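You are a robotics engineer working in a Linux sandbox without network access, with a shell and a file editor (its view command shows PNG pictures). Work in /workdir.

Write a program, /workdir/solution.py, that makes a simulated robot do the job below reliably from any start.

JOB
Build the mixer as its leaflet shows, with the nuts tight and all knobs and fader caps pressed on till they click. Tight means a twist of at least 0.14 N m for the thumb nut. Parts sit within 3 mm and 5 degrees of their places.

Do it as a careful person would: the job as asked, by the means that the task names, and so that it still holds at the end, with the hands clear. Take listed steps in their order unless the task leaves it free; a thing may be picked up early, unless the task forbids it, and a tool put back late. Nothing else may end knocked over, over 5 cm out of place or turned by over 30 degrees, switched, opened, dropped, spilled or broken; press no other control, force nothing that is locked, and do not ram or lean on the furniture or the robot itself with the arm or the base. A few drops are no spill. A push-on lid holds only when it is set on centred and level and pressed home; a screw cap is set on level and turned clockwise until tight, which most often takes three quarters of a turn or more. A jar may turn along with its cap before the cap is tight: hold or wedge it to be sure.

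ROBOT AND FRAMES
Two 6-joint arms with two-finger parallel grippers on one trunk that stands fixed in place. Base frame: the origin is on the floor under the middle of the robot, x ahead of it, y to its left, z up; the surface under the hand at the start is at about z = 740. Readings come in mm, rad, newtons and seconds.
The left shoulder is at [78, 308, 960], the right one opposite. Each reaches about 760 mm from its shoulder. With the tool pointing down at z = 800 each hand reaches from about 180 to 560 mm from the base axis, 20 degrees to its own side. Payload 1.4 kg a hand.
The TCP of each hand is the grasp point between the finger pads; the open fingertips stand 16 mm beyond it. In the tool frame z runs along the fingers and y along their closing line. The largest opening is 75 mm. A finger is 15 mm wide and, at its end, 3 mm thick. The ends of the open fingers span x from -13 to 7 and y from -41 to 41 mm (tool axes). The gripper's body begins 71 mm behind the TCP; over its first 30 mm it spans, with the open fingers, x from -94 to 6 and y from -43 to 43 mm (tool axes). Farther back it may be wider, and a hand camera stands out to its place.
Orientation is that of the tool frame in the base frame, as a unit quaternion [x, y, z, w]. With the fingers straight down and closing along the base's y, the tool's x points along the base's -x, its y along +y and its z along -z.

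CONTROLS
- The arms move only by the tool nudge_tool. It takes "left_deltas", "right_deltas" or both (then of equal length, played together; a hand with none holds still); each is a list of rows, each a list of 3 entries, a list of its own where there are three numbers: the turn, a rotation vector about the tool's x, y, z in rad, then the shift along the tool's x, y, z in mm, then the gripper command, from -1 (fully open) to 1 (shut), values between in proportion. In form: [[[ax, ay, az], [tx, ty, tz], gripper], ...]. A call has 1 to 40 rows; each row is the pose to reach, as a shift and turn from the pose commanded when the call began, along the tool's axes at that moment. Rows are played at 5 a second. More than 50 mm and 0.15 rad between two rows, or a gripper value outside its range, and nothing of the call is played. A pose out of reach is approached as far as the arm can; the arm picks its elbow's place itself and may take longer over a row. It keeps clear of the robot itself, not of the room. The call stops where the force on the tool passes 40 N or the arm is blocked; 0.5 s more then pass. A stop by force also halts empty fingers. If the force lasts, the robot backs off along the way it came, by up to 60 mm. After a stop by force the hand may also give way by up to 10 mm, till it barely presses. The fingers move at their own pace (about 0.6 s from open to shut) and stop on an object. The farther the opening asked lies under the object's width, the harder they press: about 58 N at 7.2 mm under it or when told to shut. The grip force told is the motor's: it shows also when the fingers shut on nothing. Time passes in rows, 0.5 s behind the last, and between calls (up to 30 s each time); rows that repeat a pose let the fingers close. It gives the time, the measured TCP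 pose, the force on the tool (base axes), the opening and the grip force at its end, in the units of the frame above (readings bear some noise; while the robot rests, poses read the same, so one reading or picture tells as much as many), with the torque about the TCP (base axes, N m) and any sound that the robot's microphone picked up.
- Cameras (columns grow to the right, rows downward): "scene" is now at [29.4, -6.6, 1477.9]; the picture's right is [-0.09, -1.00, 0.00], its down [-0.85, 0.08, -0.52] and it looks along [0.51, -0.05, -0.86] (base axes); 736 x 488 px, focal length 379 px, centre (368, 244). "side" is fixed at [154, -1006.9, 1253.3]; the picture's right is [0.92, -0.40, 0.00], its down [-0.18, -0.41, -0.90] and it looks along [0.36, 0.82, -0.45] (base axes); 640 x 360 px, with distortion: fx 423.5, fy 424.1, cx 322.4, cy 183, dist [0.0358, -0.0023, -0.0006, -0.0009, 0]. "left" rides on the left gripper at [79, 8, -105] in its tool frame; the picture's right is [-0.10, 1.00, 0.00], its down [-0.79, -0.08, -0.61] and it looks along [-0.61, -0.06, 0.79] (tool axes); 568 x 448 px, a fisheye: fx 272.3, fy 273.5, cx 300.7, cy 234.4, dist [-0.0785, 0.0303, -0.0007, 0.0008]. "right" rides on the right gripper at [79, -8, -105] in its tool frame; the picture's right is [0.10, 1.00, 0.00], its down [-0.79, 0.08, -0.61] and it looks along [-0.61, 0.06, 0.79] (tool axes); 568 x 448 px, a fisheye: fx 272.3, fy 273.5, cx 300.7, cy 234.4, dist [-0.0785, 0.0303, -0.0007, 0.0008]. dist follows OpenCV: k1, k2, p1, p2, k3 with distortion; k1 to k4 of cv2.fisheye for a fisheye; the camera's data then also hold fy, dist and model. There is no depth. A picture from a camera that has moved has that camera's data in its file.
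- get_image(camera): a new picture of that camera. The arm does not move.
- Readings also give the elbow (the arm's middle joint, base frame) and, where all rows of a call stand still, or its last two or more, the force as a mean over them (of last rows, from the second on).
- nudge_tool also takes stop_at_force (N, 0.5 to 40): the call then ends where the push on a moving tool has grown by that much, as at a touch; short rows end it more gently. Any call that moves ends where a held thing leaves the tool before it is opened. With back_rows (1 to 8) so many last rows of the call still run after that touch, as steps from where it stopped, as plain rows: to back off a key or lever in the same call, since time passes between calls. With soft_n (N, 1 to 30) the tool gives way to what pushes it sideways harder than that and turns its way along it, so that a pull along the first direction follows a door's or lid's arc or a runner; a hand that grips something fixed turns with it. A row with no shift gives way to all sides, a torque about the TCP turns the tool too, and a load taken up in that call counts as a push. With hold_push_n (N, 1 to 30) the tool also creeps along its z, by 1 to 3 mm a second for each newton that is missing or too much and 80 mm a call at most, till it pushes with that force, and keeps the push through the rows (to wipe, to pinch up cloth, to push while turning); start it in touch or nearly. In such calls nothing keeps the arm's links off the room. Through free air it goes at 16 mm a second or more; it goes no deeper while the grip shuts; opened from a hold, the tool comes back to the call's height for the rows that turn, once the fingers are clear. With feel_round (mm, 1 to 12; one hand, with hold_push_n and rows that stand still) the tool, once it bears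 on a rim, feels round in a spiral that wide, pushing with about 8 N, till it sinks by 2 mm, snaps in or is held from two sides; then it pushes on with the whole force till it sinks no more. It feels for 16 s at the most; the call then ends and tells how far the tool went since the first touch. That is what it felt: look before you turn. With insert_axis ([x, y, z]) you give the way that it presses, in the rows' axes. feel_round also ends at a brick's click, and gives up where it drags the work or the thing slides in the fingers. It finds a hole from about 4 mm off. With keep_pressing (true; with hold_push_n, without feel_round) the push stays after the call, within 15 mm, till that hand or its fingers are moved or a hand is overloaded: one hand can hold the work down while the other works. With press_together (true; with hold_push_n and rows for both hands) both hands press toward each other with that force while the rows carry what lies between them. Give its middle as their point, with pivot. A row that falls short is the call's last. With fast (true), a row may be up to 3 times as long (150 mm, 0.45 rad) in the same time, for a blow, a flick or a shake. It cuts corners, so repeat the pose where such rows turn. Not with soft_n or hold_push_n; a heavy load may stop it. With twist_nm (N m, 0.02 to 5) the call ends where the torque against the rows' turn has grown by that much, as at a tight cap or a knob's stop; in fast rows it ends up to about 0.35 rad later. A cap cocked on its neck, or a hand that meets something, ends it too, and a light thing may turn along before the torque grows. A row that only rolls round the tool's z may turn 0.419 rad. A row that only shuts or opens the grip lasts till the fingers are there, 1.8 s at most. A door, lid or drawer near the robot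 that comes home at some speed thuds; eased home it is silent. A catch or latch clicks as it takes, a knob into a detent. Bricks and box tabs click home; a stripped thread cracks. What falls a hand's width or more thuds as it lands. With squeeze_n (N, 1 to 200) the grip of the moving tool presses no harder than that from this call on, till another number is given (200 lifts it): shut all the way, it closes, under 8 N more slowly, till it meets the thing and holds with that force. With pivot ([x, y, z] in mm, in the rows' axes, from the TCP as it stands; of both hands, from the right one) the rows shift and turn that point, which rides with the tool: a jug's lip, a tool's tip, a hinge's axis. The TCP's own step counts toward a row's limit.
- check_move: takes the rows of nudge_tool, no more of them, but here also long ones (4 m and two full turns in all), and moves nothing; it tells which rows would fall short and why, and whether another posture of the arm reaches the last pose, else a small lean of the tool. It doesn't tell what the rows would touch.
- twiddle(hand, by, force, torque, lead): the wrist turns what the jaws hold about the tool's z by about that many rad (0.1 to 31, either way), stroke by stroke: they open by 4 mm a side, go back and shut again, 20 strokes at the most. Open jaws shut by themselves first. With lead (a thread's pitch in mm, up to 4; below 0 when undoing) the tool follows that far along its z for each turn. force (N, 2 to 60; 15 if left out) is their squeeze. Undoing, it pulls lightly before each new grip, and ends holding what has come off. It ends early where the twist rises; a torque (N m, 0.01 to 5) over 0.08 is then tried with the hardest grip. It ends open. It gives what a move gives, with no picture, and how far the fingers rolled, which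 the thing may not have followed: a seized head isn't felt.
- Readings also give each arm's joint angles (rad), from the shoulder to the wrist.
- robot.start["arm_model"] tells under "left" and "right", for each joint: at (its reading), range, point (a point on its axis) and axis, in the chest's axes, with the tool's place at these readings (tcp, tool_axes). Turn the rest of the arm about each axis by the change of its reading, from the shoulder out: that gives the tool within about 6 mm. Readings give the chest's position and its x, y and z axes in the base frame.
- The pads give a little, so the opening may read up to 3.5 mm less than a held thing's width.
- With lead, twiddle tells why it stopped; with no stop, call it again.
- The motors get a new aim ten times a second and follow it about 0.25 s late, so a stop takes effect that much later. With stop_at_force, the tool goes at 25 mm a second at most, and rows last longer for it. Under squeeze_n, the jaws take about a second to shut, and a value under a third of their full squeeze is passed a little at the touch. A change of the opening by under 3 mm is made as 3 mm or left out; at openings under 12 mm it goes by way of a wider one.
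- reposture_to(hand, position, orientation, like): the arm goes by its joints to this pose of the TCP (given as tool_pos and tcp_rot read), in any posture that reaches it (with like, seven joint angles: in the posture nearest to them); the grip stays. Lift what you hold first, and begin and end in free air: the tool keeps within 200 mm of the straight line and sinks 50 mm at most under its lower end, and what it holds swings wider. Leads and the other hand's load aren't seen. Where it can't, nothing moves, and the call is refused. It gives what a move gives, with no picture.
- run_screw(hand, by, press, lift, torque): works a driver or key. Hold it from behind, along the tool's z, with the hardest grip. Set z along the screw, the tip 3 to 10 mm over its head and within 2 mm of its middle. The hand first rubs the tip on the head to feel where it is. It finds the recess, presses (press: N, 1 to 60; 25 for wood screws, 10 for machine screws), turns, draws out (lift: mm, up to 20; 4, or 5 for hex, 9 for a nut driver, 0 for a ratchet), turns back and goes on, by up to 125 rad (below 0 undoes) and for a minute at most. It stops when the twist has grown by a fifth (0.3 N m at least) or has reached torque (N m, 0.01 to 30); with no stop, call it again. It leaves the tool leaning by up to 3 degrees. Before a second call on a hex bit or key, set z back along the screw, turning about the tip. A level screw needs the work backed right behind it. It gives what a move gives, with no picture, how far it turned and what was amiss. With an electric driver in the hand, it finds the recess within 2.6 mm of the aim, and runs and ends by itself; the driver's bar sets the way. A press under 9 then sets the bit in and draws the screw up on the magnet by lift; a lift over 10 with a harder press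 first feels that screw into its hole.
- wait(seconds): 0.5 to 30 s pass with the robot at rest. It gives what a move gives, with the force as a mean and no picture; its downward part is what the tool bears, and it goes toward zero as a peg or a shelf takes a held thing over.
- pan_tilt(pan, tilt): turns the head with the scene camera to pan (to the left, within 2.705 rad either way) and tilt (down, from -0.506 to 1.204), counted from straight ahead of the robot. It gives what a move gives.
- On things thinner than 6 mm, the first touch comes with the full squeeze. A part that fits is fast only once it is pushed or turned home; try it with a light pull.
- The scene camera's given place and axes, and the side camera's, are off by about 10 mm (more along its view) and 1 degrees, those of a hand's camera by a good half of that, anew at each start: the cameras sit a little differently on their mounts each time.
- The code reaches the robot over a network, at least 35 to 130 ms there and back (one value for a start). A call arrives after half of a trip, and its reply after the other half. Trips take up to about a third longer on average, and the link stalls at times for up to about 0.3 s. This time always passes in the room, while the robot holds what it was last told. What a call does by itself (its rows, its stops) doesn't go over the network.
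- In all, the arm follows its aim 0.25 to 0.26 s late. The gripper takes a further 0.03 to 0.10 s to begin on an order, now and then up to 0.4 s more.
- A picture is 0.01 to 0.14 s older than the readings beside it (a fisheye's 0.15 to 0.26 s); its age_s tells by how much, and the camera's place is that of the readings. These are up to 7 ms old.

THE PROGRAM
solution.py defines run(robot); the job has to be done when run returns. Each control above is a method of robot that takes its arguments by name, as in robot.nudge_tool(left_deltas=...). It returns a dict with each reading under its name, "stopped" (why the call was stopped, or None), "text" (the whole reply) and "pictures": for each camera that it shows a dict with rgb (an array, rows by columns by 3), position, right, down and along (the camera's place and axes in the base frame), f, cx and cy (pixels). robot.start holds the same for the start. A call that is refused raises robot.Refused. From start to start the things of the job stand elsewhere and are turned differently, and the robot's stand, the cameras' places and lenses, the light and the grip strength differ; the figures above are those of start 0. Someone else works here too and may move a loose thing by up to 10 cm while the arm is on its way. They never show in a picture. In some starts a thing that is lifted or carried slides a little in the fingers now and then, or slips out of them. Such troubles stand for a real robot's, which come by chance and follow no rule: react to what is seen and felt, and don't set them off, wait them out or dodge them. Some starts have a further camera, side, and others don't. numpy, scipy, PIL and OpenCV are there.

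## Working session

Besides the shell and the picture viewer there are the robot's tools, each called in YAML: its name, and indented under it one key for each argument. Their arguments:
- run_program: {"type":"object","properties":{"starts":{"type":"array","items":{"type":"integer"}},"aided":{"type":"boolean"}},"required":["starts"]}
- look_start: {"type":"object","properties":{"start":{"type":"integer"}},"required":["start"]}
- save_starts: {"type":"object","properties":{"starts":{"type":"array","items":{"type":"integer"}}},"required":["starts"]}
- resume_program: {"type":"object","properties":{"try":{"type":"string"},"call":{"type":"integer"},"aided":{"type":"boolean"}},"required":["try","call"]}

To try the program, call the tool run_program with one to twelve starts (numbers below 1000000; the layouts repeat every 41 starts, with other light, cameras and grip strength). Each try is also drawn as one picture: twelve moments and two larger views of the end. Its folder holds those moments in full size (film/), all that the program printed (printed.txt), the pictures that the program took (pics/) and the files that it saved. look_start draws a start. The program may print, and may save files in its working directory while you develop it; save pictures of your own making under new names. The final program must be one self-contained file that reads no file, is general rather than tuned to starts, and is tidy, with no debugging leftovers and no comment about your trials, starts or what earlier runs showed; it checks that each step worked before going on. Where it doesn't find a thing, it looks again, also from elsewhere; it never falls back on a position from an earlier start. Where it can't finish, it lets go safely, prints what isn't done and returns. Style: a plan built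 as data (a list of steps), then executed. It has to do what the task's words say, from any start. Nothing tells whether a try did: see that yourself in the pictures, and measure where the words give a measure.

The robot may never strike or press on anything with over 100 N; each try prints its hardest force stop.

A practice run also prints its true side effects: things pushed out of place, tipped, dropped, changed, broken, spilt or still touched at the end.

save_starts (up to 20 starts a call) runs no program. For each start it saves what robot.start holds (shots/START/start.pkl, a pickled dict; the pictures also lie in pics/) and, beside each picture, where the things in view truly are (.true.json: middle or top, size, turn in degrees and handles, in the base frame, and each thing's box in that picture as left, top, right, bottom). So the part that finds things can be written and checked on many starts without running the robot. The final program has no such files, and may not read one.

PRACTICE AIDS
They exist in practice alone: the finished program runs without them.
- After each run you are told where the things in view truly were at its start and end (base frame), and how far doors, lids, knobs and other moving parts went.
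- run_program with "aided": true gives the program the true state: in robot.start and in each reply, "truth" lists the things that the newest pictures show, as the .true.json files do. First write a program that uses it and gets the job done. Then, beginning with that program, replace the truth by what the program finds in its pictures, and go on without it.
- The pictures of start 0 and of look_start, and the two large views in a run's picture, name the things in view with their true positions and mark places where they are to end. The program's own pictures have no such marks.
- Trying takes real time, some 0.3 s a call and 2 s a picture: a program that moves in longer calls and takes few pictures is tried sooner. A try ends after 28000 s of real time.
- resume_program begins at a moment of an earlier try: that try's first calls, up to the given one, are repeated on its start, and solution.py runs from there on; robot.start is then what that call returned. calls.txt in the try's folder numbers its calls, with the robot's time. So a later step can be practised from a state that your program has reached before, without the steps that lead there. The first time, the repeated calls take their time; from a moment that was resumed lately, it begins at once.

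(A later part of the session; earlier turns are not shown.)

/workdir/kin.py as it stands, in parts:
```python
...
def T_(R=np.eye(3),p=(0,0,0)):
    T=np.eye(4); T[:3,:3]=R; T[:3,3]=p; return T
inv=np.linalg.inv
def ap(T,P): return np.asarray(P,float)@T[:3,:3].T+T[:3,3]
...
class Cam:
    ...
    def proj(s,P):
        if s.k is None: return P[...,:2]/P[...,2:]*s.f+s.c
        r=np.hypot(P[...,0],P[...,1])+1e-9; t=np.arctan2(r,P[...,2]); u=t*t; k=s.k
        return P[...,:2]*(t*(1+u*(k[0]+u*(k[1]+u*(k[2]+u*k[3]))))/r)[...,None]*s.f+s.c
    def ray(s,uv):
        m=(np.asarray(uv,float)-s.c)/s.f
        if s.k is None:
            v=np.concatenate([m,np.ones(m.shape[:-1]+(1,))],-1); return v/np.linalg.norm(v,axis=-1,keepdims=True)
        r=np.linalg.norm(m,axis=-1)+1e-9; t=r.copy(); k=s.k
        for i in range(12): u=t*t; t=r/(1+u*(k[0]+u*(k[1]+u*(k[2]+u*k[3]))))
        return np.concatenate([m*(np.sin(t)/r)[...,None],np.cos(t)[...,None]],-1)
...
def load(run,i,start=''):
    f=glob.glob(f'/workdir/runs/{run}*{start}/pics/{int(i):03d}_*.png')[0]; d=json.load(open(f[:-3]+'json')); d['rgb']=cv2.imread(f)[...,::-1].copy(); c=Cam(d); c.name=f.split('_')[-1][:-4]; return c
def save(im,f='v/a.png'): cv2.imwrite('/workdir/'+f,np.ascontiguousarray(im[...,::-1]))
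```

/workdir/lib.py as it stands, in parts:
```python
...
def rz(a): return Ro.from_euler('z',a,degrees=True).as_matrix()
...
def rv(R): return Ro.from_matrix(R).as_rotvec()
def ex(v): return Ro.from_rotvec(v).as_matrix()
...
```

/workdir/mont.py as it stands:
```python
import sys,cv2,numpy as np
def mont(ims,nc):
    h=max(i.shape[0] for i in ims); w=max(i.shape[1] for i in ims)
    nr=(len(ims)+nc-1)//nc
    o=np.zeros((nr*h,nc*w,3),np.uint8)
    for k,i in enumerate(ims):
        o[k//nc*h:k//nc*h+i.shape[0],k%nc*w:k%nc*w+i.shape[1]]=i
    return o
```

View /workdir/v/b.png

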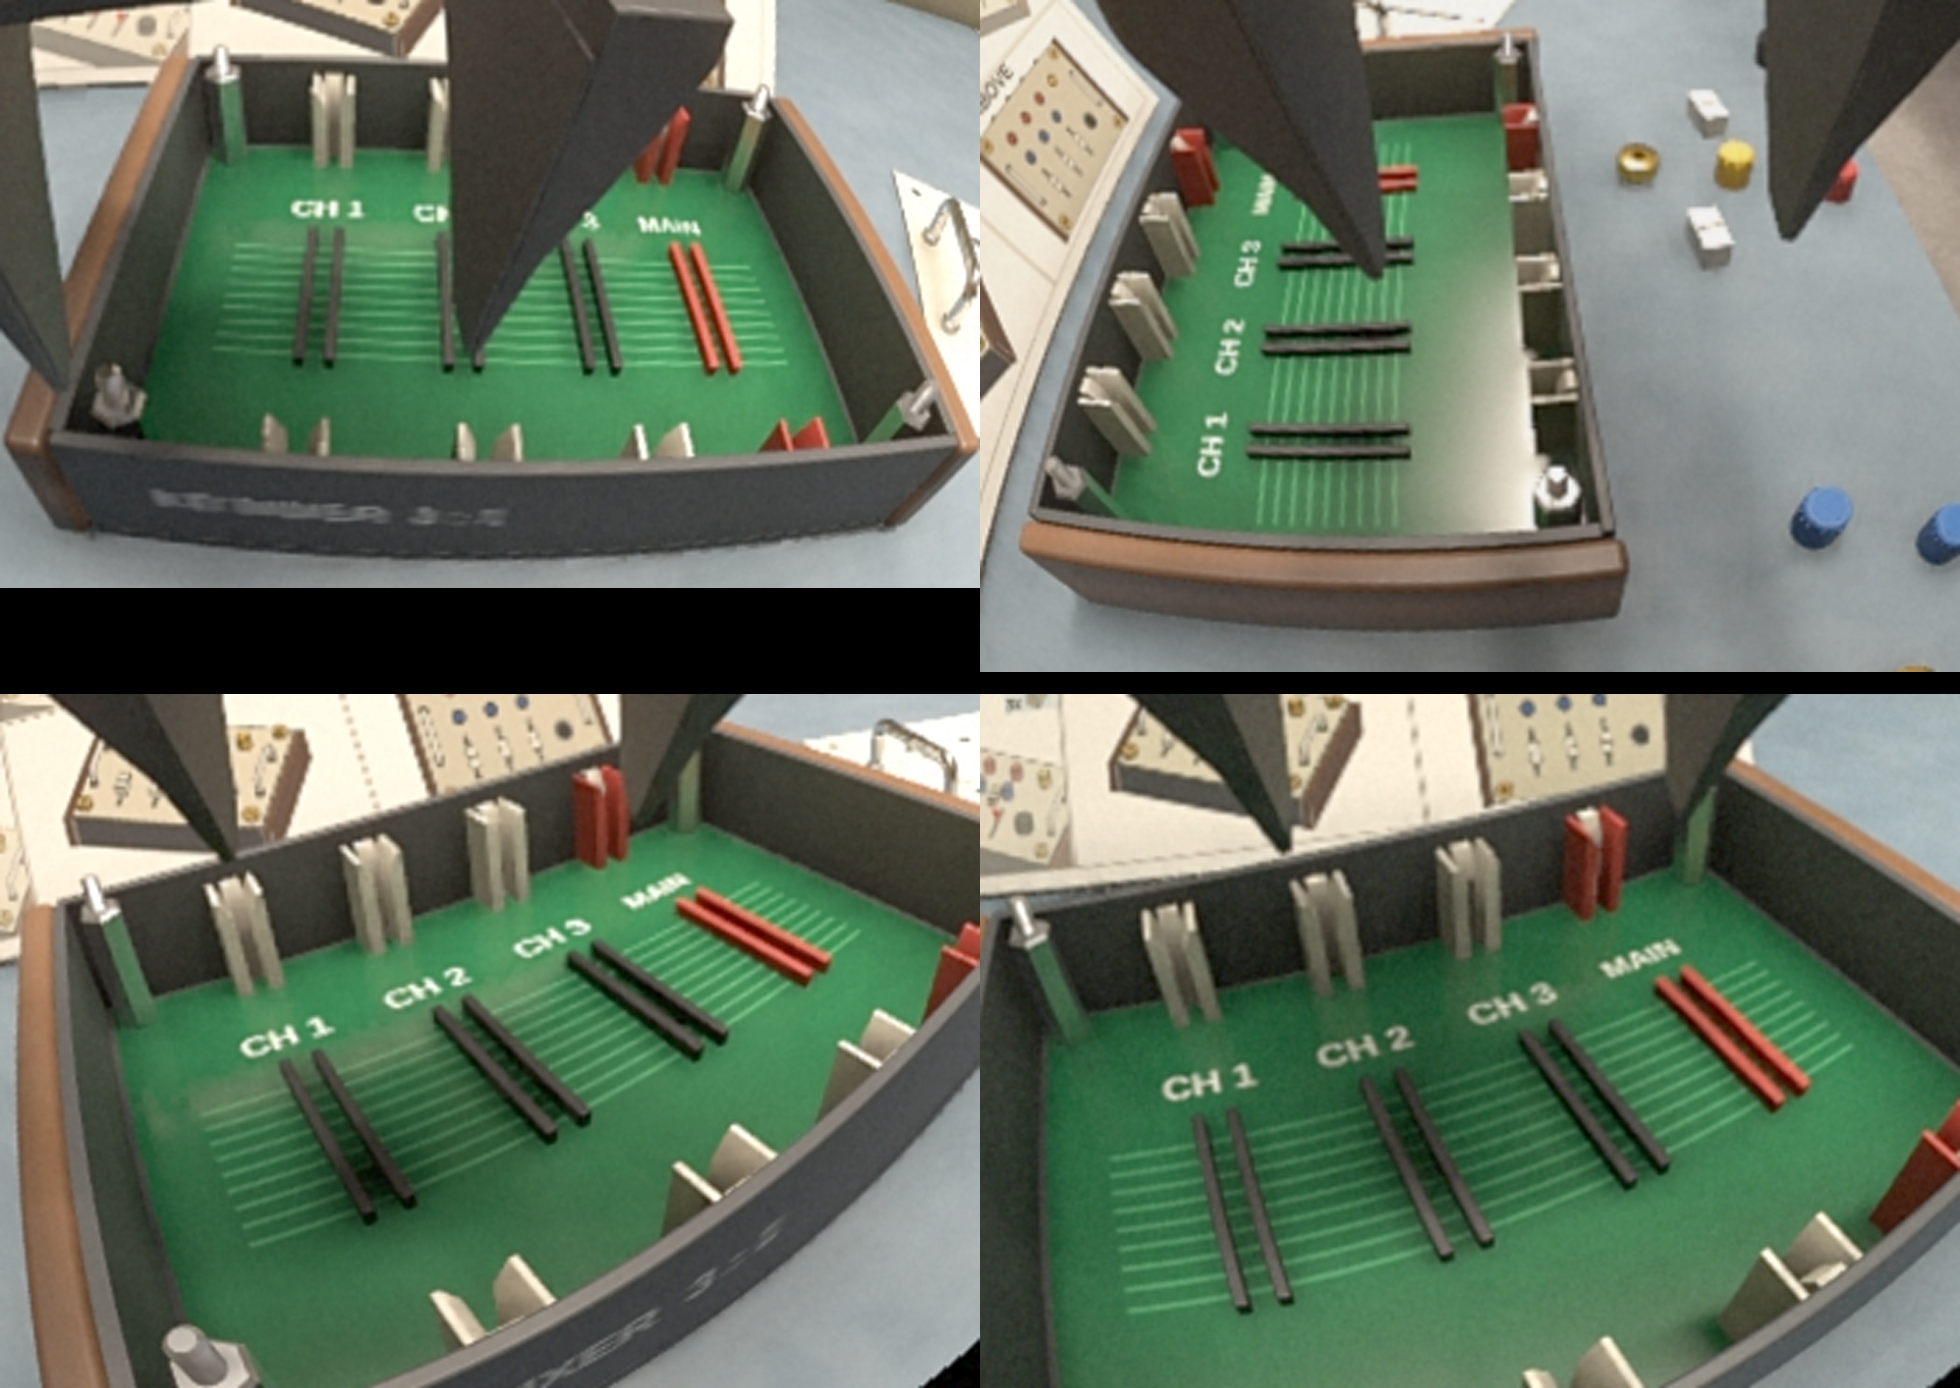

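```bash
cd /workdir; cat > trk.py <<'E'
from kin import *
from scipy.ndimage import map_coordinates
ANY=(-1,-1,-1)
TABLE=(112,130,145)
class Solid:
    """Convex body between two matching polygons."""
    def __init__(s,lower,upper,colour,track=True,side=None,flat=False):
        s.V=np.vstack([lower,upper]).astype(float); n=len(lower); i=np.arange(n); j=(i+1)%n; V=s.V
        s.mid=V.mean(0); s.rad=np.linalg.norm(V-s.mid,axis=1).max()
        N=np.vstack([np.cross(V[j+n]-V[i],V[i+n]-V[j]),np.cross(V[1]-V[0],V[2]-V[1]),np.cross(V[n+1]-V[n],V[n+2]-V[n+1])])
        C=np.vstack([(V[i]+V[j]+V[i+n]+V[j+n])/4,V[:n].mean(0),V[n:].mean(0)])
        N=N/np.linalg.norm(N,axis=1)[:,None]; N*=np.sign(((C-s.mid)*N).sum(1))[:,None]
        s.N,s.D=N,(N*C).sum(1)
        s.E=np.vstack([np.c_[i+n,j+n,i,0*i+n+1],np.c_[i,j,i,0*i+n],np.c_[j,j+n,i,j]])
        if flat: s.E=s.E[:n]
        s.sharp=(N[s.E[:,2]]*N[s.E[:,3]]).sum(1)<.6
        colour=np.array(colour,float); side=colour*.62 if side is None else np.array(side,float)
        s.col=np.where((N[:,2]>.6)[:,None]|flat,colour,side); s.track=track
def box(x0,x1,y0,y1,z0,z1,colour,**k):
    q=[(x0,y0),(x1,y0),(x1,y1),(x0,y1)]
    return Solid([(x,y,z0) for x,y in q],[(x,y,z1) for x,y in q],colour,**k)
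def cyl(x,y,r,z0,z1,colour,r1=None,n=16,**k):
    a=np.arange(n)*2*np.pi/n; c=np.c_[np.cos(a),np.sin(a)]*(2/(1+np.cos(np.pi/n)))
    return Solid(np.c_[c*r+(x,y),np.full(n,z0)],np.c_[c*(r1 or r)+(x,y),np.full(n,z1)],colour,**k)
OPP=np.array([[.4,.55,.25],[.95,-1.05,.1],[.45,.45,-.9]])
def cast(scene,rays):
    """scene: list of (solids, pose in camera). Gives colour and identity of what each ray meets."""
    depth=np.full(len(rays),np.inf); col=np.full((len(rays),3),-1.); who=np.full(len(rays),-1); k=0
    for solids,T in scene:
        o=-T[:3,3]@T[:3,:3]; d=rays@T[:3,:3]
        for b in solids:
            v=b.mid-o; L=v@v-b.rad**2
            idx=np.nonzero(d@v>np.sqrt(L))[0] if L>0 else np.arange(len(d))
            if len(idx):
                den=d[idx]@b.N.T; t=(b.D-b.N@o)/np.where(abs(den)<1e-9,1e-9,den)
                tin=np.where(den<=-1e-9,t,-np.inf); f=tin.argmax(1); t0=tin.max(1); t1=np.where(den>-1e-9,t,np.inf).min(1)
                ok=(t0<t1)&(t0>0)&(t0<depth[idx]); idx=idx[ok]; depth[idx]=t0[ok]; col[idx]=b.col[f[ok]]; who[idx]=k
            k+=1
    return col,who,depth
def usable(cam,uv,m=5):
    h,w=cam.rgb.shape[:2]; ok=(uv[...,0]>m)&(uv[...,0]<w-1-m)&(uv[...,1]>m)&(uv[...,1]<h-1-m)
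    if cam.k is not None: ok&=np.linalg.norm((uv-cam.c)/cam.f,axis=-1)<1.0
    return ok
def outline(cam,solids,T,others=(),gap=4.,hide=None):
    """Visible edge points of a model, with their image normals and expected colour steps."""
    o=-T[:3,3]@T[:3,:3]; P=[];U=[];I=[]
    for k,b in enumerate(solids):
        if not b.track: continue
        fr=b.N@o>b.D; a,c=fr[b.E[:,2]],fr[b.E[:,3]]; e=b.E[(a!=c)|(a&c&b.sharp)]
        if not len(e): continue
        A,B=b.V[e[:,0]],b.V[e[:,1]]; px=np.linalg.norm(cam.proj(ap(T,A))-cam.proj(ap(T,B)),axis=1)
        n=np.minimum(np.floor(px/gap+(np.arange(len(e))*.618+.5)%1),40).astype(int); r=np.repeat(np.arange(len(e)),n)
        f=(np.arange(len(r))-np.repeat(np.cumsum(n)-n,n)+.5)/n[r]
        P.append(A[r]+f[:,None]*(B-A)[r]); U.append((B-A)[r]); I.append(np.c_[0*r+k,e[r,0],e[r,1],f])
    P,U,I=np.vstack(P),np.vstack(U),np.vstack(I); U/=np.linalg.norm(U,axis=1)[:,None]
    uv=cam.proj(ap(T,P)); t=cam.proj(ap(T,P+.1*U))-uv; t/=np.linalg.norm(t,axis=1)[:,None]+1e-12; nr=np.c_[-t[:,1],t[:,0]]
    ok=usable(cam,uv)
    if hide is not None: ok[ok]=~hide[uv[ok,1].round().astype(int),uv[ok,0].round().astype(int)]
    P,I,uv,nr=P[ok],I[ok],uv[ok],nr[ok]; n=len(P)
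    col,who,dep=cast([(solids,T),*others],cam.ray(np.vstack([uv+.6*nr,uv-.6*nr])))
    rng=np.linalg.norm(ap(T,P),axis=1)
    own=(who[:n]==I[:,0])|(who[n:]==I[:,0]); own&=np.minimum(np.where(who[:n]==I[:,0],1e9,dep[:n]),np.where(who[n:]==I[:,0],1e9,dep[n:]))>rng-6
    wild=(col[:n,0]<0)|(col[n:,0]<0); d=(col[:n]-col[n:])@OPP.T; size=np.linalg.norm(d,axis=1)
    ok=own&(wild|(size>22))&~((col[:n,0]<0)&(col[n:,0]<0)&(who[:n]==who[n:]))
    d=np.where(wild[:,None],0,d/(size[:,None]+1e-9))
    return dict(P=P[ok],uv=uv[ok],n=nr[ok],d=d[ok],I=I[ok])
def gradients(cam,sigma):
    if not hasattr(cam,'cache'): cam.cache={}
    if sigma not in cam.cache:
        im=cv2.GaussianBlur(cam.rgb.astype(np.float32),(0,0),sigma)
        level=cv2.GaussianBlur(im.mean(2),(0,0),3)[...,None]; im=im@OPP.T.astype(np.float32); g=(130/(level+30))**.7*sigma/8
        cam.cache[sigma]=cv2.Sobel(im,cv2.CV_32F,1,0)*g,cv2.Sobel(im,cv2.CV_32F,0,1)*g
    return cam.cache[sigma]
def response(cam,uv,e,sigma):
    """How well the picture at uv (points by offsets by 2) shows each point's edge."""
    uv=uv.astype(np.float32); gx,gy=(cv2.remap(g,uv[...,0],uv[...,1],cv2.INTER_CUBIC if sigma<1 else cv2.INTER_LINEAR) for g in gradients(cam,sigma))
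    nx,ny=e['n'][:,0,None,None].astype(np.float32),e['n'][:,1,None,None].astype(np.float32); gn=gx*nx+gy*ny; gt=gy*nx-gx*ny
    size=np.linalg.norm(gn,axis=-1); wild=~e['d'].any(1)
    r=np.where(wild[:,None],.7*size,(gn*e['d'][:,None].astype(np.float32)).sum(-1))
    return np.maximum(r,0)*np.clip(r/(np.hypot(size,1.5*np.linalg.norm(gt,axis=-1))+1e-3),0,1)
def match(cam,e,reach):
    s=np.arange(-reach-.5,reach+.51,.5); sig=.8 if reach<6 else 1.2
    t=np.c_[e['n'][:,1],-e['n'][:,0]][:,None]; uv=e['uv'][:,None]+s[:,None]*e['n'][:,None]
    r=(response(cam,uv+t*.8,e,sig)+response(cam,uv-t*.8,e,sig))/2; m=r[:,1:-1]
    good=np.where((m>=r[:,:-2])&(m>r[:,2:])&(m>2.2),m/(m+6)*np.exp(-.7*(s[1:-1]/reach)**2),0); k=good.argmax(1); i=np.arange(len(k))
    a,b,c=r[i,k],r[i,k+1],r[i,k+2]
    return s[k+1]+.25*np.clip((a-c)/np.minimum(a-2*b+c,-1e-6),-1,1),np.where(good[i,k]>0,b/(b+6),0)
def jac(cam,T,P,n):
    """Edge shifts per small turn (rad) and shift (mm) of the model in its own frame."""
    Q=ap(T,P); uv=cam.proj(Q); G=np.stack([((cam.proj(Q+.01*a)-uv)*n).sum(1)*100 for a in T[:3,:3].T],1)
    return np.c_[np.cross(P,G),G]
def twist(x): return T_(ex(x[:3]),x[3:])
def untwist(T): return np.r_[rv(T[:3,:3]),T[:3,3]]
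LOOSE=np.array([.2,.2,.2,50,50,50])
def track(cam,solids,T0,others=(),reaches=(10,6,4,2.5,2),sd=LOOSE,hide=None,gap=4.,T=None):
    T=T0 if T is None else T; W=np.diag(1/np.asarray(sd,float)**2)
    for reach in reaches:
        e=outline(cam,solids,T,others,gap,hide)
        if len(e['P'])<8: return T,0,e
        off,w0=match(cam,e,reach); A=jac(cam,T,e['P'],e['n']); x=np.zeros(6); x0=untwist(inv(T0)@T)
        for c in np.geomspace(reach*1.3,max(reach*.4,1.3),6):
            w=w0*np.clip(1-((off-A@x)/c)**2,0,1)**2/(reach*.35)**2; H=A.T@(A*w[:,None])+W
            x=np.linalg.solve(H,A.T@(w*off)-W@x0)
        T=T@twist(x)
    e['res']=off-A@x; e['w']=w0; e['off']=off; e['H']=H
    return T,float(np.mean((w0>0)&(abs(e['res'])<1))),e
def search(cam,solids,T,others=(),shift=40,roll=6,zoom=.08,hide=None,keep=3):
    """Poses near T whose outlines fit best when slid, turned and scaled in the picture."""
    e=outline(cam,solids,T,others,7.,hide); n=len(e['P'])
    if n<8: return [T]
    pick=np.random.default_rng(0).permutation(n)[:300]; e={k:v[pick] for k,v in e.items()}; n=len(pick)
    c=e['uv'].mean(0); rel=e['uv']-c; far=np.linalg.norm(rel,axis=1).max(); step=2.5
    m=int(shift/step)+1; pad=int(far*np.hypot(np.radians(roll),zoom)/step)+2; g=np.arange(-m-pad,m+pad+1)*step
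    G=np.stack(np.meshgrid(g,g),-1).reshape(-1,2); r=response(cam,e['uv'][:,None]+G,e,1.6).reshape(n,len(g),len(g)); r=r/(r+6)
    win=np.lib.stride_tricks.sliding_window_view(r,(2*m+1,2*m+1),axis=(1,2)); found=[]
    for a in np.radians(np.linspace(-roll,roll,2*int(np.radians(roll)*far/4)+1)) if np.radians(roll)*far>=4 else [0]:
        for k in np.linspace(1-zoom,1+zoom,2*int(zoom*far/4)+1) if zoom*far>=4 else [1]:
            q=k*rel@np.array([[np.cos(a),np.sin(a)],[-np.sin(a),np.cos(a)]]); o=np.round((q-rel)/step).astype(int)+pad
            S=win[np.arange(n),o[:,1],o[:,0]].sum(0); i,j=np.unravel_index(S.argmax(),S.shape)
            found.append((S[i,j],c+q+step*np.array([j-m,i-m])))
    out=[]; taken=[]
    for _,uv in sorted(found,key=lambda f:-f[0]):
        if any(np.linalg.norm(uv-u,axis=1).mean()<5 for u in taken): continue
        taken.append(uv); X=T; W=np.diag(1/np.array([.01,.01,.05,30,30,30])**2)
        for _ in range(3):
            A=np.vstack([jac(cam,X,e['P'],np.tile(a,(n,1))) for a in np.eye(2)]); X=X@twist(np.linalg.solve(A.T@A/n+W,A.T@(uv-cam.proj(ap(X,e['P']))).T.ravel()/n))
        out.append(X)
        if len(out)==keep: break
    return out
def locate(cam,solids,T,others=(),hide=None,sd=LOOSE,**k):
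    return max((track(cam,solids,T,others,sd=sd,hide=hide,T=X) for X in [T]+search(cam,solids,T,others,hide=hide,**k)),key=lambda r:r[1]*len(r[2]['P'])**.3)
def table(T): return ([box(-900,900,-900,900,-20,0,TABLE,track=False)],T)
def draw(cam,es,k=2,gamma=.75,crop=False):
    im=cv2.resize((255*(cam.rgb/255.)**gamma).astype(np.uint8),None,fx=k,fy=k,interpolation=cv2.INTER_CUBIC)
    for e in es:
        good=(e['w']>0)&(abs(e['res'])<1) if 'res' in e else np.ones(len(e['uv']),bool)
        for p,g in zip(e['uv'],good): cv2.circle(im,tuple(np.round((p+.5)*k-.5).astype(int)),1 if k>1.4 else 0,(0,255,255) if g else (255,0,255),-1)
    if crop:
        uv=np.vstack([e['uv'] for e in es]); a=np.maximum((uv.min(0)-10)*k,0).astype(int); b=((uv.max(0)+10)*k).astype(int); im=im[a[1]:b[1],a[0]:b[0]]
    return np.ascontiguousarray(im[::-1,::-1] if cam.k is not None else im)
E
cat > mdl.py <<'E'
from trk import *
CREAM=(225,215,190); DARK=(48,48,50); GREEN=(35,105,55); RED=(175,50,40); WOOD=(125,85,60); PINE=(195,150,100); TEAL=(65,120,125)
COLS=(-69,-23,23,69)
PP=dict(t=1.5,x1=69,x2=23,yg=52,yt=14,ym=-36,r=4.5,sw=2.75,s0=-66,s1=-10,cx=111,cy=76,cr=3.6,l1=64,l2=74,lw=3,lh=1.6,ly=23.5,lp=5.8)
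def plate(p=PP):
    t=p['t']; m=[box(-125,125,-90,90,0,t,CREAM,side=CREAM)]; H=(85,100,110); f=dict(flat=True)
    for x in (-p['x1'],-p['x2'],p['x2']):
        m+=[cyl(x,p[y],p['r'],t,t+.02,H,**f) for y in('yg','yt')]+[box(x-p['sw'],x+p['sw'],p['s0'],p['s1'],t,t+.02,H,**f)]
    m+=[cyl(p['x1'],p[y],p['r'],t,t+.02,H,**f) for y in('yg','ym')]
    m+=[cyl(a*p['cx'],b*p['cy'],p['cr'],t,t+.02,H,**f) for a in(-1,1) for b in(-1,1)]
    for i in range(6):
        y=p['ly']-i*p['lp']
        m+=[box(p[x]-p['lw'],p[x]+p['lw'],y-p['lh'],y+p['lh'],t,t+.02,[(170,60,50),(200,160,60),(75,130,70)][min(i,2)],**f) for x in('l1','l2')]
    for x in(-111,111):
        m+=[cyl(x,y,5,t,30,ANY,side=ANY,track=False,n=6) for y in(-32,32)]+[box(x-4,x+4,-36,36,27,35,ANY,side=ANY,track=False)]
    return m
CP=dict(zf=6,h=50,hc=49,wx=125,wy=90,tw=3,tx=3,cx=138,cy=92,x1=69,x2=23,b0=2.5,b1=5.5,by0=-30,by1=30,bh=4,g0=3,g1=6,gy0=72,gy1=84,gh=44,sx=111,sy=76,sr=4.5,sh=50,st=60.5,str=2.5)
def case(p=CP):
    ix,iy,zf=p['wx']-p['tx'],p['wy']-p['tw'],p['zf']; m=[box(-ix,ix,-iy,iy,0,zf,GREEN)]
    for a in(-1,1):
        m+=[box(-p['wx'],p['wx'],a*iy,a*p['wy'],0,p['h'],(80,80,82),side=DARK),box(a*ix,a*p['wx'],-iy,iy,0,p['h'],(80,80,82),side=DARK),box(a*p['wx'],a*p['cx'],-p['cy'],p['cy'],0,p['hc'],WOOD)]
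        for b in(-1,1):
            m+=[cyl(a*p['sx'],b*p['sy'],p['sr'],zf,p['sh'],(170,170,170),side=ANY,n=6,track=False),cyl(a*p['sx'],b*p['sy'],p['str'],p['sh'],p['st'],ANY,side=ANY,n=8)]
        for x in(-p['x1'],-p['x2'],p['x2'],p['x1']):
            main=x>50
            m.append(box(x+a*p['b0'],x+a*p['b1'],p['by0'],p['by1'],zf,zf+p['bh'],RED if main else (40,40,40)))
            for b in(-1,1): m.append(box(x+a*p['g0'],x+a*p['g1'],b*p['gy0'],b*p['gy1'],zf,p['gh'],RED if main else (200,195,175)))
    return m
E
cat > t2.py <<'E'
from mdl import *
from mont import mont
import time
hide=np.zeros((448,568),bool); hide[325:]=True
ims=[];out={}
for st,C,yaw,F,fy in(('start12',[557,-74,740],-88,[552,-402,740],-111),('start24',[541,-95,740],91,[578,-443,740],109)):
    ids=sorted(int(f.split('/')[-1][:3]) for f in glob.glob(f'runs/006_{st}/pics/*.png'))[5:]
    for n,i in enumerate(ids):
        if n<14: continue
        c=load('006',i,st); name='case' if n<36 else 'plate'; M=case() if n<36 else plate(); Two=T_(rz(yaw),C) if n<36 else T_(rz(fy),F)
        T0=inv(c.T)@Two; t0=time.time()
        T,q,e=locate(c,M,T0,[table(T0)],hide=hide); out[st,i]=(name,T,Two,q)
        D=Two@inv(T); print(st,i,c.name,name,'q %.2f'%q,len(e['P']),'dp',D[:3,3]-c.T[:3,3],'dr',np.degrees(rv(D[:3,:3]@c.T[:3,:3].T)),'%.1fs'%(time.time()-t0))
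        if st=='start12' and n in(15,21,25,27,30,38): ims.append(draw(c,[e],2,crop=True))
pickle.dump(out,open('poses.pkl','wb'))
save(mont(ims,2))
E
python3 t2.py
```

```text
start12 71 left case q 0.42 1131 dp [ 7.74 10.19  2.85] dr [ 3.77  2.75 -1.13] 0.5s
start12 76 left case q 0.51 954 dp [10.87 14.49  5.6 ] dr [ 3.97  4.12 -1.35] 0.4s
start12 81 left case q 0.43 1041 dp [9.04 7.28 7.86] dr [ 3.14  3.2  -1.55] 0.4s
start12 85 left case q 0.47 1080 dp [11.04 16.08  4.98] dr [ 4.56  3.25 -1.88] 0.4s
start12 90 left case q 0.48 1030 dp [6.59 9.14 4.65] dr [ 3.18  3.25 -1.02] 0.5s
start12 94 left case q 0.46 1159 dp [ 9.04 13.18  4.24] dr [ 4.21  3.56 -1.49] 0.5s
start12 99 left case q 0.49 996 dp [5.36 8.1  5.39] dr [ 2.53  3.19 -1.06] 0.4s
start12 104 left case q 0.42 1019 dp [ 7.5   7.58 11.64] dr [ 4.39  3.96 -0.96] 0.4s
start12 108 left case q 0.49 1063 dp [10.   11.37  5.61] dr [ 3.91  3.43 -1.66] 0.4s
start12 113 left case q 0.55 1041 dp [ 8.87 10.07  3.59] dr [ 3.68  2.94 -1.44] 0.4s
start12 117 left case q 0.48 1061 dp [ 7.94 10.05  4.38] dr [ 3.17  3.02 -1.22] 0.5s
start12 122 left case q 0.54 977 dp [10.79 17.37  4.9 ] dr [ 4.77  3.39 -1.95] 0.4s
start12 127 left case q 0.49 1049 dp [7.34 7.78 5.2 ] dr [ 2.84  3.14 -1.52] 0.4s
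start12 131 left case q 0.48 1127 dp [ 6.5  16.95  5.12] dr [ 3.69  3.87 -1.3 ] 0.4s
start12 137 right case q 0.46 955 dp [-4.45  9.28  1.41] dr [ 4.33 -3.51 -1.68] 0.4s
start12 142 right case q 0.47 1012 dp [-6.54  8.38 -2.85] dr [ 3.65 -3.69 -1.84] 0.4s
start12 146 right case q 0.48 982 dp [-36.53  -1.25 -30.71] dr [-1.72  2.52 -1.89] 0.4s
start12 151 right case q 0.56 1164 dp [-5.   12.1  -8.18] dr [ 0.99 -3.96 -2.16] 0.4s
start12 155 right case q 0.55 896 dp [-5.35 18.02 -3.89] dr [ 1.09 -4.07 -2.27] 0.4s
start12 160 right case q 0.51 1057 dp [-3.02  7.47 -5.72] dr [ 2.01 -3.76 -2.15] 0.4s
start12 164 right case q 0.48 1119 dp [-6.64 14.9  -6.81] dr [ 2.11 -3.9  -1.81] 0.5s
start12 169 right case q 0.62 572 dp [-7.55 10.32 -2.67] dr [ 3.06 -3.99 -1.32] 0.4s
start12 173 right plate q 1.00 144 dp [-3.66 -1.86 -7.73] dr [-1.15 -5.21 -1.79] 0.2s
start12 178 right plate q 0.00 0 dp [2.57 0.77 1.66] dr [-0. -0. -0.] 0.1s
start12 182 right plate q 1.00 280 dp [-5.55  4.18 -7.98] dr [ 0.1  -5.23 -1.6 ] 0.2s
start12 187 right plate q 0.00 0 dp [-0.15  6.78 13.08] dr [-0.53  1.7  -1.64] 0.1s
start12 191 right plate q 1.00 351 dp [ -9.08   2.95 -10.99] dr [-1.2  -5.28 -1.93] 0.2s
start12 196 right plate q 0.95 285 dp [-5.19 -0.47 -3.9 ] dr [ 0.07 -5.28 -1.55] 0.2s
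start12 200 right plate q 0.95 420 dp [-34.41   8.44 -21.11] dr [-0.4  -2.61 -1.7 ] 0.3s
start12 204 right plate q 0.00 0 dp [ 1.17 -7.52 14.22] dr [0.87 2.62 1.02] 0.1s
start12 209 right plate q 0.91 319 dp [-2.32 -1.01 -0.55] dr [ 1.03 -5.28 -1.72] 0.2s
start12 213 right plate q 1.00 106 dp [-17.41   6.54 -11.59] dr [-0.57 -4.95 -1.62] 0.2s
start12 218 right plate q 0.19 391 dp [-3.09  1.53 -3.43] dr [-0.49 -0.4  -2.3 ] 0.2s
start12 222 right plate q 1.00 215 dp [ -9.67   7.29 -13.63] dr [-0.88 -5.58 -1.79] 0.1s
start12 226 right plate q 0.67 188 dp [-19.11   6.37  -6.66] dr [-1.35 -5.42 -1.91] 0.1s
start12 231 right plate q 1.00 186 dp [-14.41   0.24   0.59] dr [-0.73 -5.7  -1.8 ] 0.2s
start24 71 left case q 0.43 1128 dp [-7.09  5.84 -6.86] dr [0.82 3.77 1.62] 0.5s
start24 76 left case q 0.55 951 dp [ 5.49  1.59 -5.82] dr [0.26 2.06 2.08] 0.4s
start24 81 left case q 0.45 1027 dp [-10.31   5.91   1.07] dr [2.67 3.21 2.88] 0.4s
start24 85 left case q 0.48 1041 dp [ 0.28  0.9  -6.14] dr [0.95 2.74 1.91] 0.4s
start24 90 left case q 0.43 1021 dp [-11.7   14.58  -3.14] dr [1.85 4.52 2.44] 0.4s
start24 94 left case q 0.50 941 dp [-0.13  1.43  7.22] dr [-0.6   1.21  2.05] 0.4s
start24 99 left case q 0.48 1134 dp [-1.13  2.37 -6.47] dr [0.18 2.94 1.36] 0.5s
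start24 104 left case q 0.48 983 dp [-13.51  12.23  -3.63] dr [2.28 3.23 2.41] 0.4s
start24 108 left case q 0.43 989 dp [-8.18  3.36  2.17] dr [1.31 3.91 2.66] 0.4s
start24 113 left case q 0.48 1064 dp [-4.46 -0.01 -3.49] dr [0.87 3.13 2.45] 0.4s
start24 117 left case q 0.57 1021 dp [-5.23  5.23 -6.71] dr [0.23 3.46 1.78] 0.4s
start24 122 left case q 0.46 1097 dp [-10.79   6.34  -3.84] dr [2.41 3.63 2.53] 0.5s
start24 126 left case q 0.53 951 dp [ 3.92  0.47 -6.27] dr [0.85 2.28 1.82] 0.4s
start24 131 left case q 0.51 1024 dp [-7.58 13.43 -0.49] dr [2.12 3.5  2.59] 0.4s
start24 137 right case q 0.30 1048 dp [-7.58 18.97 -8.3 ] dr [-7.13  9.56  4.45] 0.4s
start24 141 right case q 0.44 961 dp [ 8.85  4.5  18.81] dr [-4.07  2.21  3.19] 0.4s
start24 146 right case q 0.51 1047 dp [ 4.76 -5.51  8.7 ] dr [-5.78  3.53  3.29] 0.4s
start24 151 right case q 0.42 1002 dp [  5.56  -3.76 -12.98] dr [-6.31  3.17  2.53] 0.5s
start24 155 right case q 0.48 1020 dp [ 0.91 -9.41  3.32] dr [-4.91  4.52  3.69] 0.4s
start24 160 right case q 0.56 1066 dp [ 2.85 -5.39  7.67] dr [-5.9   4.12  2.53] 0.4s
start24 164 right case q 0.56 1148 dp [ 0.61 -2.65  1.01] dr [-3.28  4.18  3.86] 0.4s
start24 169 right case q 0.59 1115 dp [-0.81 -1.62  4.68] dr [-5.19  4.86  2.83] 0.4s
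start24 173 right plate q 0.92 358 dp [ 0.55 10.89  7.04] dr [0.2  5.18 3.14] 0.2s
start24 178 right plate q 0.03 395 dp [0.7  0.19 1.59] dr [ 0.54  0.93 -0.42] 0.2s
start24 182 right plate q 0.00 0 dp [ 5.03  2.56 13.52] dr [-1.84  1.45  2.82] 0.1s
start24 186 right plate q 0.97 390 dp [-2.9   5.93  2.53] dr [-1.65  5.2   2.3 ] 0.3s
start24 191 right plate q 0.15 383 dp [-16.63  16.58  -3.96] dr [3.92 4.67 7.64] 0.3s
start24 195 right plate q 0.10 286 dp [  8.29 -11.71  -4.27] dr [2.01 2.06 1.82] 0.1s
start24 200 right plate q 0.93 384 dp [ 0.58 15.54  4.65] dr [0.21 5.26 3.07] 0.2s
start24 204 right plate q 1.00 368 dp [-2.54  9.69  1.34] dr [-1.2   5.31  2.05] 0.3s
start24 208 right plate q 0.88 425 dp [-10.54   8.53  -0.77] dr [-1.27  7.39  2.9 ] 0.3s
start24 213 right plate q 1.00 64 dp [10.17  3.84 12.09] dr [-1.74  2.41  2.2 ] 0.2s
start24 217 right plate q 0.97 325 dp [5.95 4.6  5.27] dr [-0.55  4.5   3.05] 0.2s
start24 221 right plate q 0.94 282 dp [-0.81 10.05 -2.89] dr [-0.33  3.67  1.81] 0.2s
start24 226 right plate q 0.31 321 dp [50.86  5.97 10.02] dr [ 7.55 17.01 -8.51] 0.2s
start24 230 right plate q 0.00 0 dp [-11.07 -15.97   0.87] dr [ 1.62 -2.61  2.69] 0.1s
```

View /workdir/v/a.png

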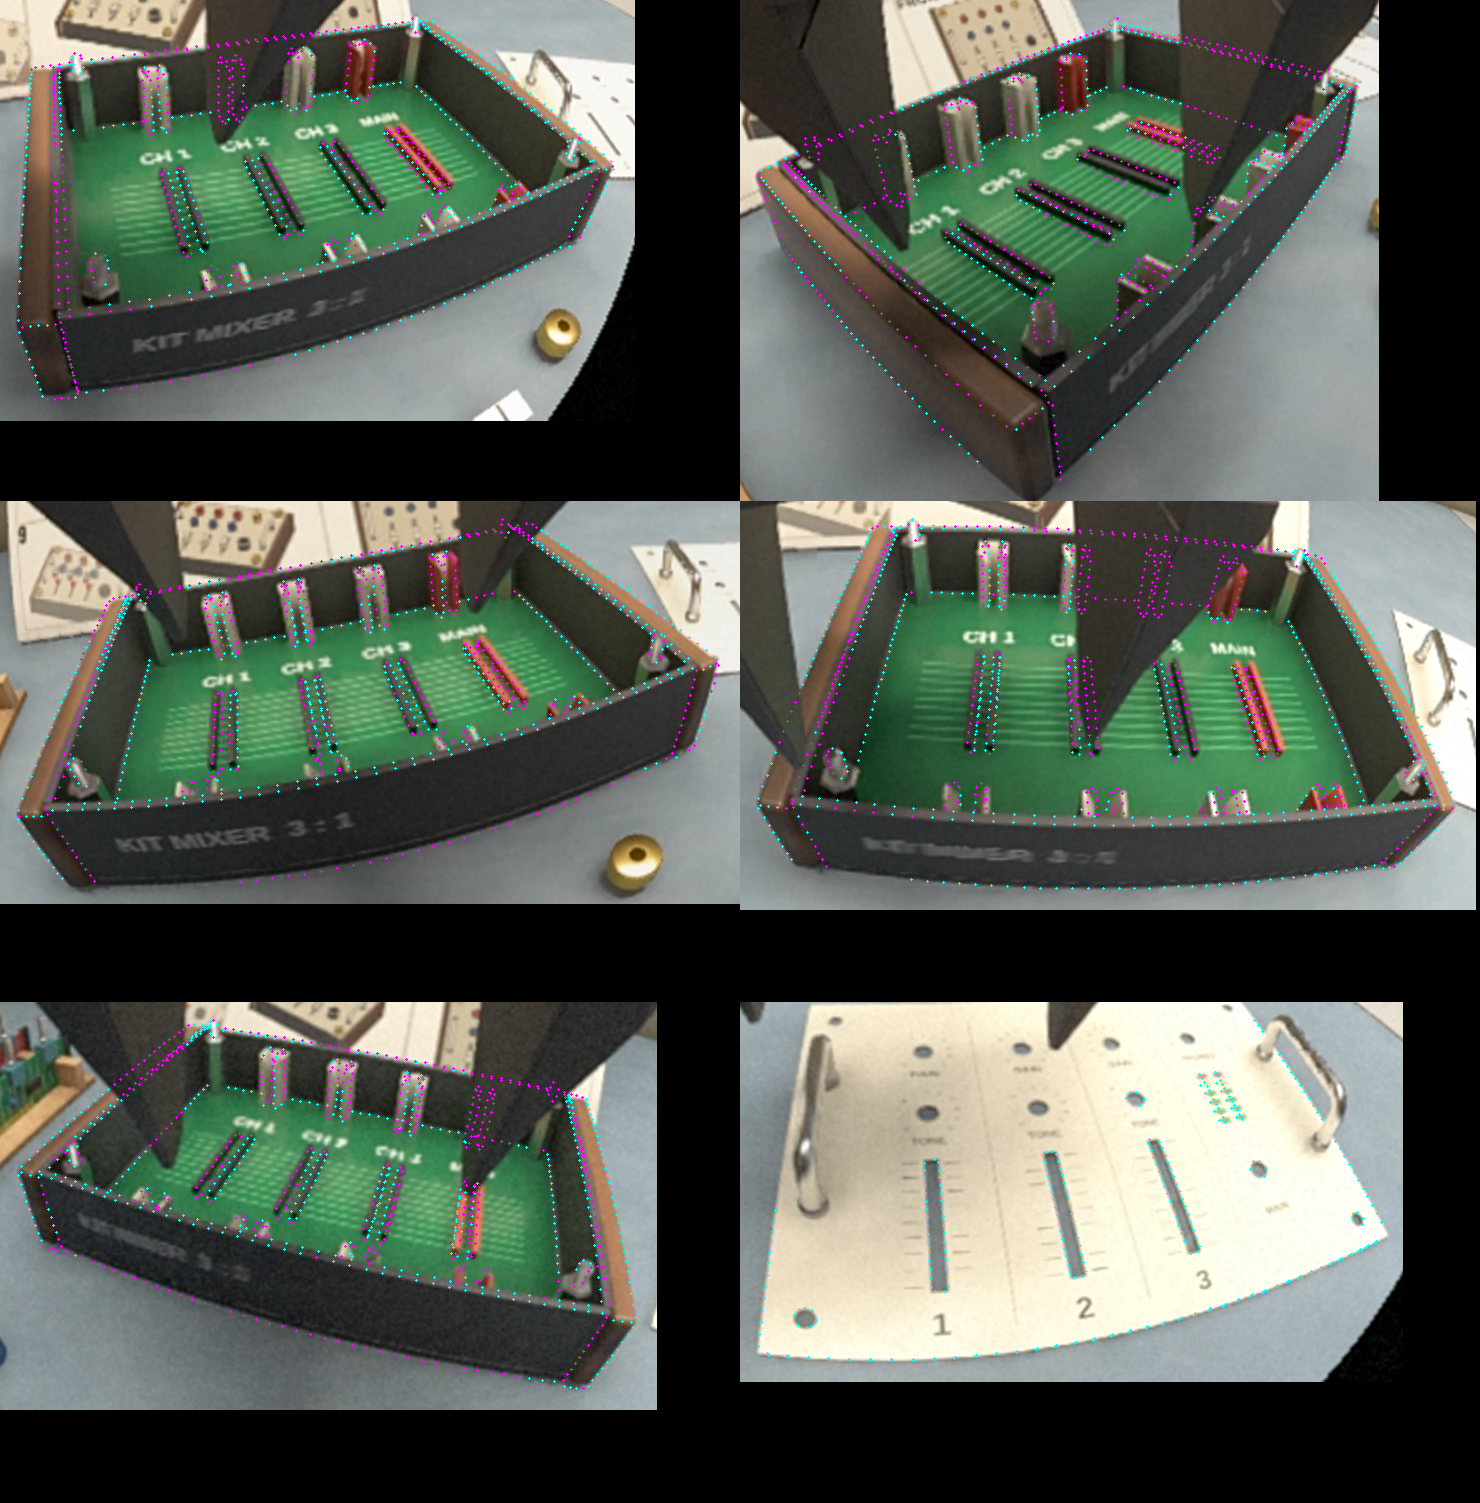

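```bash
cd /workdir; cat >> mdl.py <<'E'
GROUND=[box(-900,900,-900,900,-20,0,TABLE,track=False)]
def pts(M,I):
    off=np.cumsum([0]+[len(b.V) for b in M]); V=np.vstack([b.V for b in M]); k=off[I[:,0].astype(int)]
    return V[k+I[:,1].astype(int)]*(1-I[:,3:])+V[k+I[:,2].astype(int)]*I[:,3:]
def refine(build,p,free,views,reaches=(4,3,3,2.5,2,2),sdp=3.):
    """views: list of dicts cam,T,hide,others,(sd),(arg)"""
    p=dict(p)
    for reach in reaches:
        S=np.eye(len(free))/sdp**2; g=np.zeros(len(free)); qs=[]; memo={}
        for v in views:
            a=v.get('arg',())
            if a not in memo: memo[a]=build(p,*a),[build({**p,k:p[k]+.05},*a) for k in free]
            M,Ms=memo[a]
            v['T'],q,e=track(v['cam'],M,v['T'],v.get('others',()),(reach,reach),hide=v.get('hide'),sd=v.get('sd',LOOSE)); v['e']=e; v['q']=q; qs.append(q)
            if 'res' not in e: continue
            A=jac(v['cam'],v['T'],e['P'],e['n']); B=np.stack([((pts(m,e['I'])-e['P'])/.05*A[:,3:]).sum(1) for m in Ms],1)
            w=e['w']*np.clip(1-(e['res']/reach)**2,0,1)**2; Hi=np.linalg.inv(A.T@(A*w[:,None])+np.diag(1/np.asarray(v.get('sd',LOOSE))**2)); C=B.T@(A*w[:,None])
            S+=B.T@(B*w[:,None])-C@Hi@C.T; g+=B.T@(w*e['res'])-C@Hi@(A.T@(w*e['res']))
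        d=np.linalg.solve(S,g)
        for k,x in zip(free,d): p[k]+=x
        print('q',np.mean(qs).round(3),'step',abs(d).max().round(2))
    sd=np.sqrt(np.diag(np.linalg.inv(S)))
    print('dict('+','.join(f'{k}={v:.2f}' for k,v in p.items())+')'); print({k:round(float(s),2) for k,s in zip(free,sd) if s>.15})
    return p
E
cat > t3.py <<'E'
from mdl import *
from mont import mont
hide=np.zeros((448,568),bool); hide[325:]=True
o=pickle.load(open('poses.pkl','rb'))
V=[dict(cam=load('006',i,st),T=T,hide=hide,key=(st,i),Two=Two) for (st,i),(n,T,Two,q) in o.items() if n=='case' and q>.42 and (st,i)!=('start12',146)]
p=refine(lambda p:case(p)+GROUND,CP,[k for k in CP if k not in('x1','sx')],V,(4,4,3,3,3,2.5,2,2))
save(mont([draw(V[k]['cam'],[V[k]['e']],2.6,crop=True) for k in(1,7,12,13)],2))
W=[]
for (st,i),(n,T,Two,q) in o.items():
    if n=='plate':
        c=load('006',i,st); T,q,e=locate(c,plate()+GROUND,inv(c.T)@Two,hide=hide,shift=50)
        if q>.7: W.append(dict(cam=c,T=T,hide=hide,key=(st,i),Two=Two))
        else: print('fail',st,i,q)
p=refine(lambda p:plate(p)+GROUND,PP,[k for k in PP if k not in('x1','t','yg')],W,(2,2,2))
pickle.dump([(v['key'],v['T'],v['Two'],v['q'],v['e']['H']) for v in V+W],open('poses2.pkl','wb'))
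E
python3 t3.py
```

```text
q 0.494 step 2.8
q 0.707 step 1.12
q 0.768 step 0.3
q 0.771 step 0.1
q 0.771 step 0.08
q 0.771 step 0.07
q 0.771 step 0.1
q 0.772 step 0.14
dict(zf=6.03,h=46.99,hc=46.15,wx=126.74,wy=89.53,tw=3.64,tx=4.81,cx=137.12,cy=90.70,x1=69.00,x2=23.02,b0=2.94,b1=6.43,by0=-29.62,by1=29.67,bh=4.74,g0=4.55,g1=7.80,gy0=71.68,gy1=86.08,gh=40.28,sx=111.00,sy=75.70,sr=4.50,sh=46.78,st=57.98,str=1.92)
{'sr': 3.0, 'sh': 0.22}
fail start24 178 0.18051575931232092
fail start24 191 0.19137466307277629
fail start24 226 0.2616580310880829
q 0.973 step 0.41
q 0.973 step 0.02
q 0.973 step 0.0
dict(t=1.50,x1=69.00,x2=22.99,yg=52.00,yt=14.00,ym=-36.04,r=4.32,sw=2.68,s0=-66.06,s1=-10.01,cx=110.98,cy=76.11,cr=3.36,l1=63.96,l2=74.01,lw=3.12,lh=1.62,ly=23.08,lp=5.83)
{}
```

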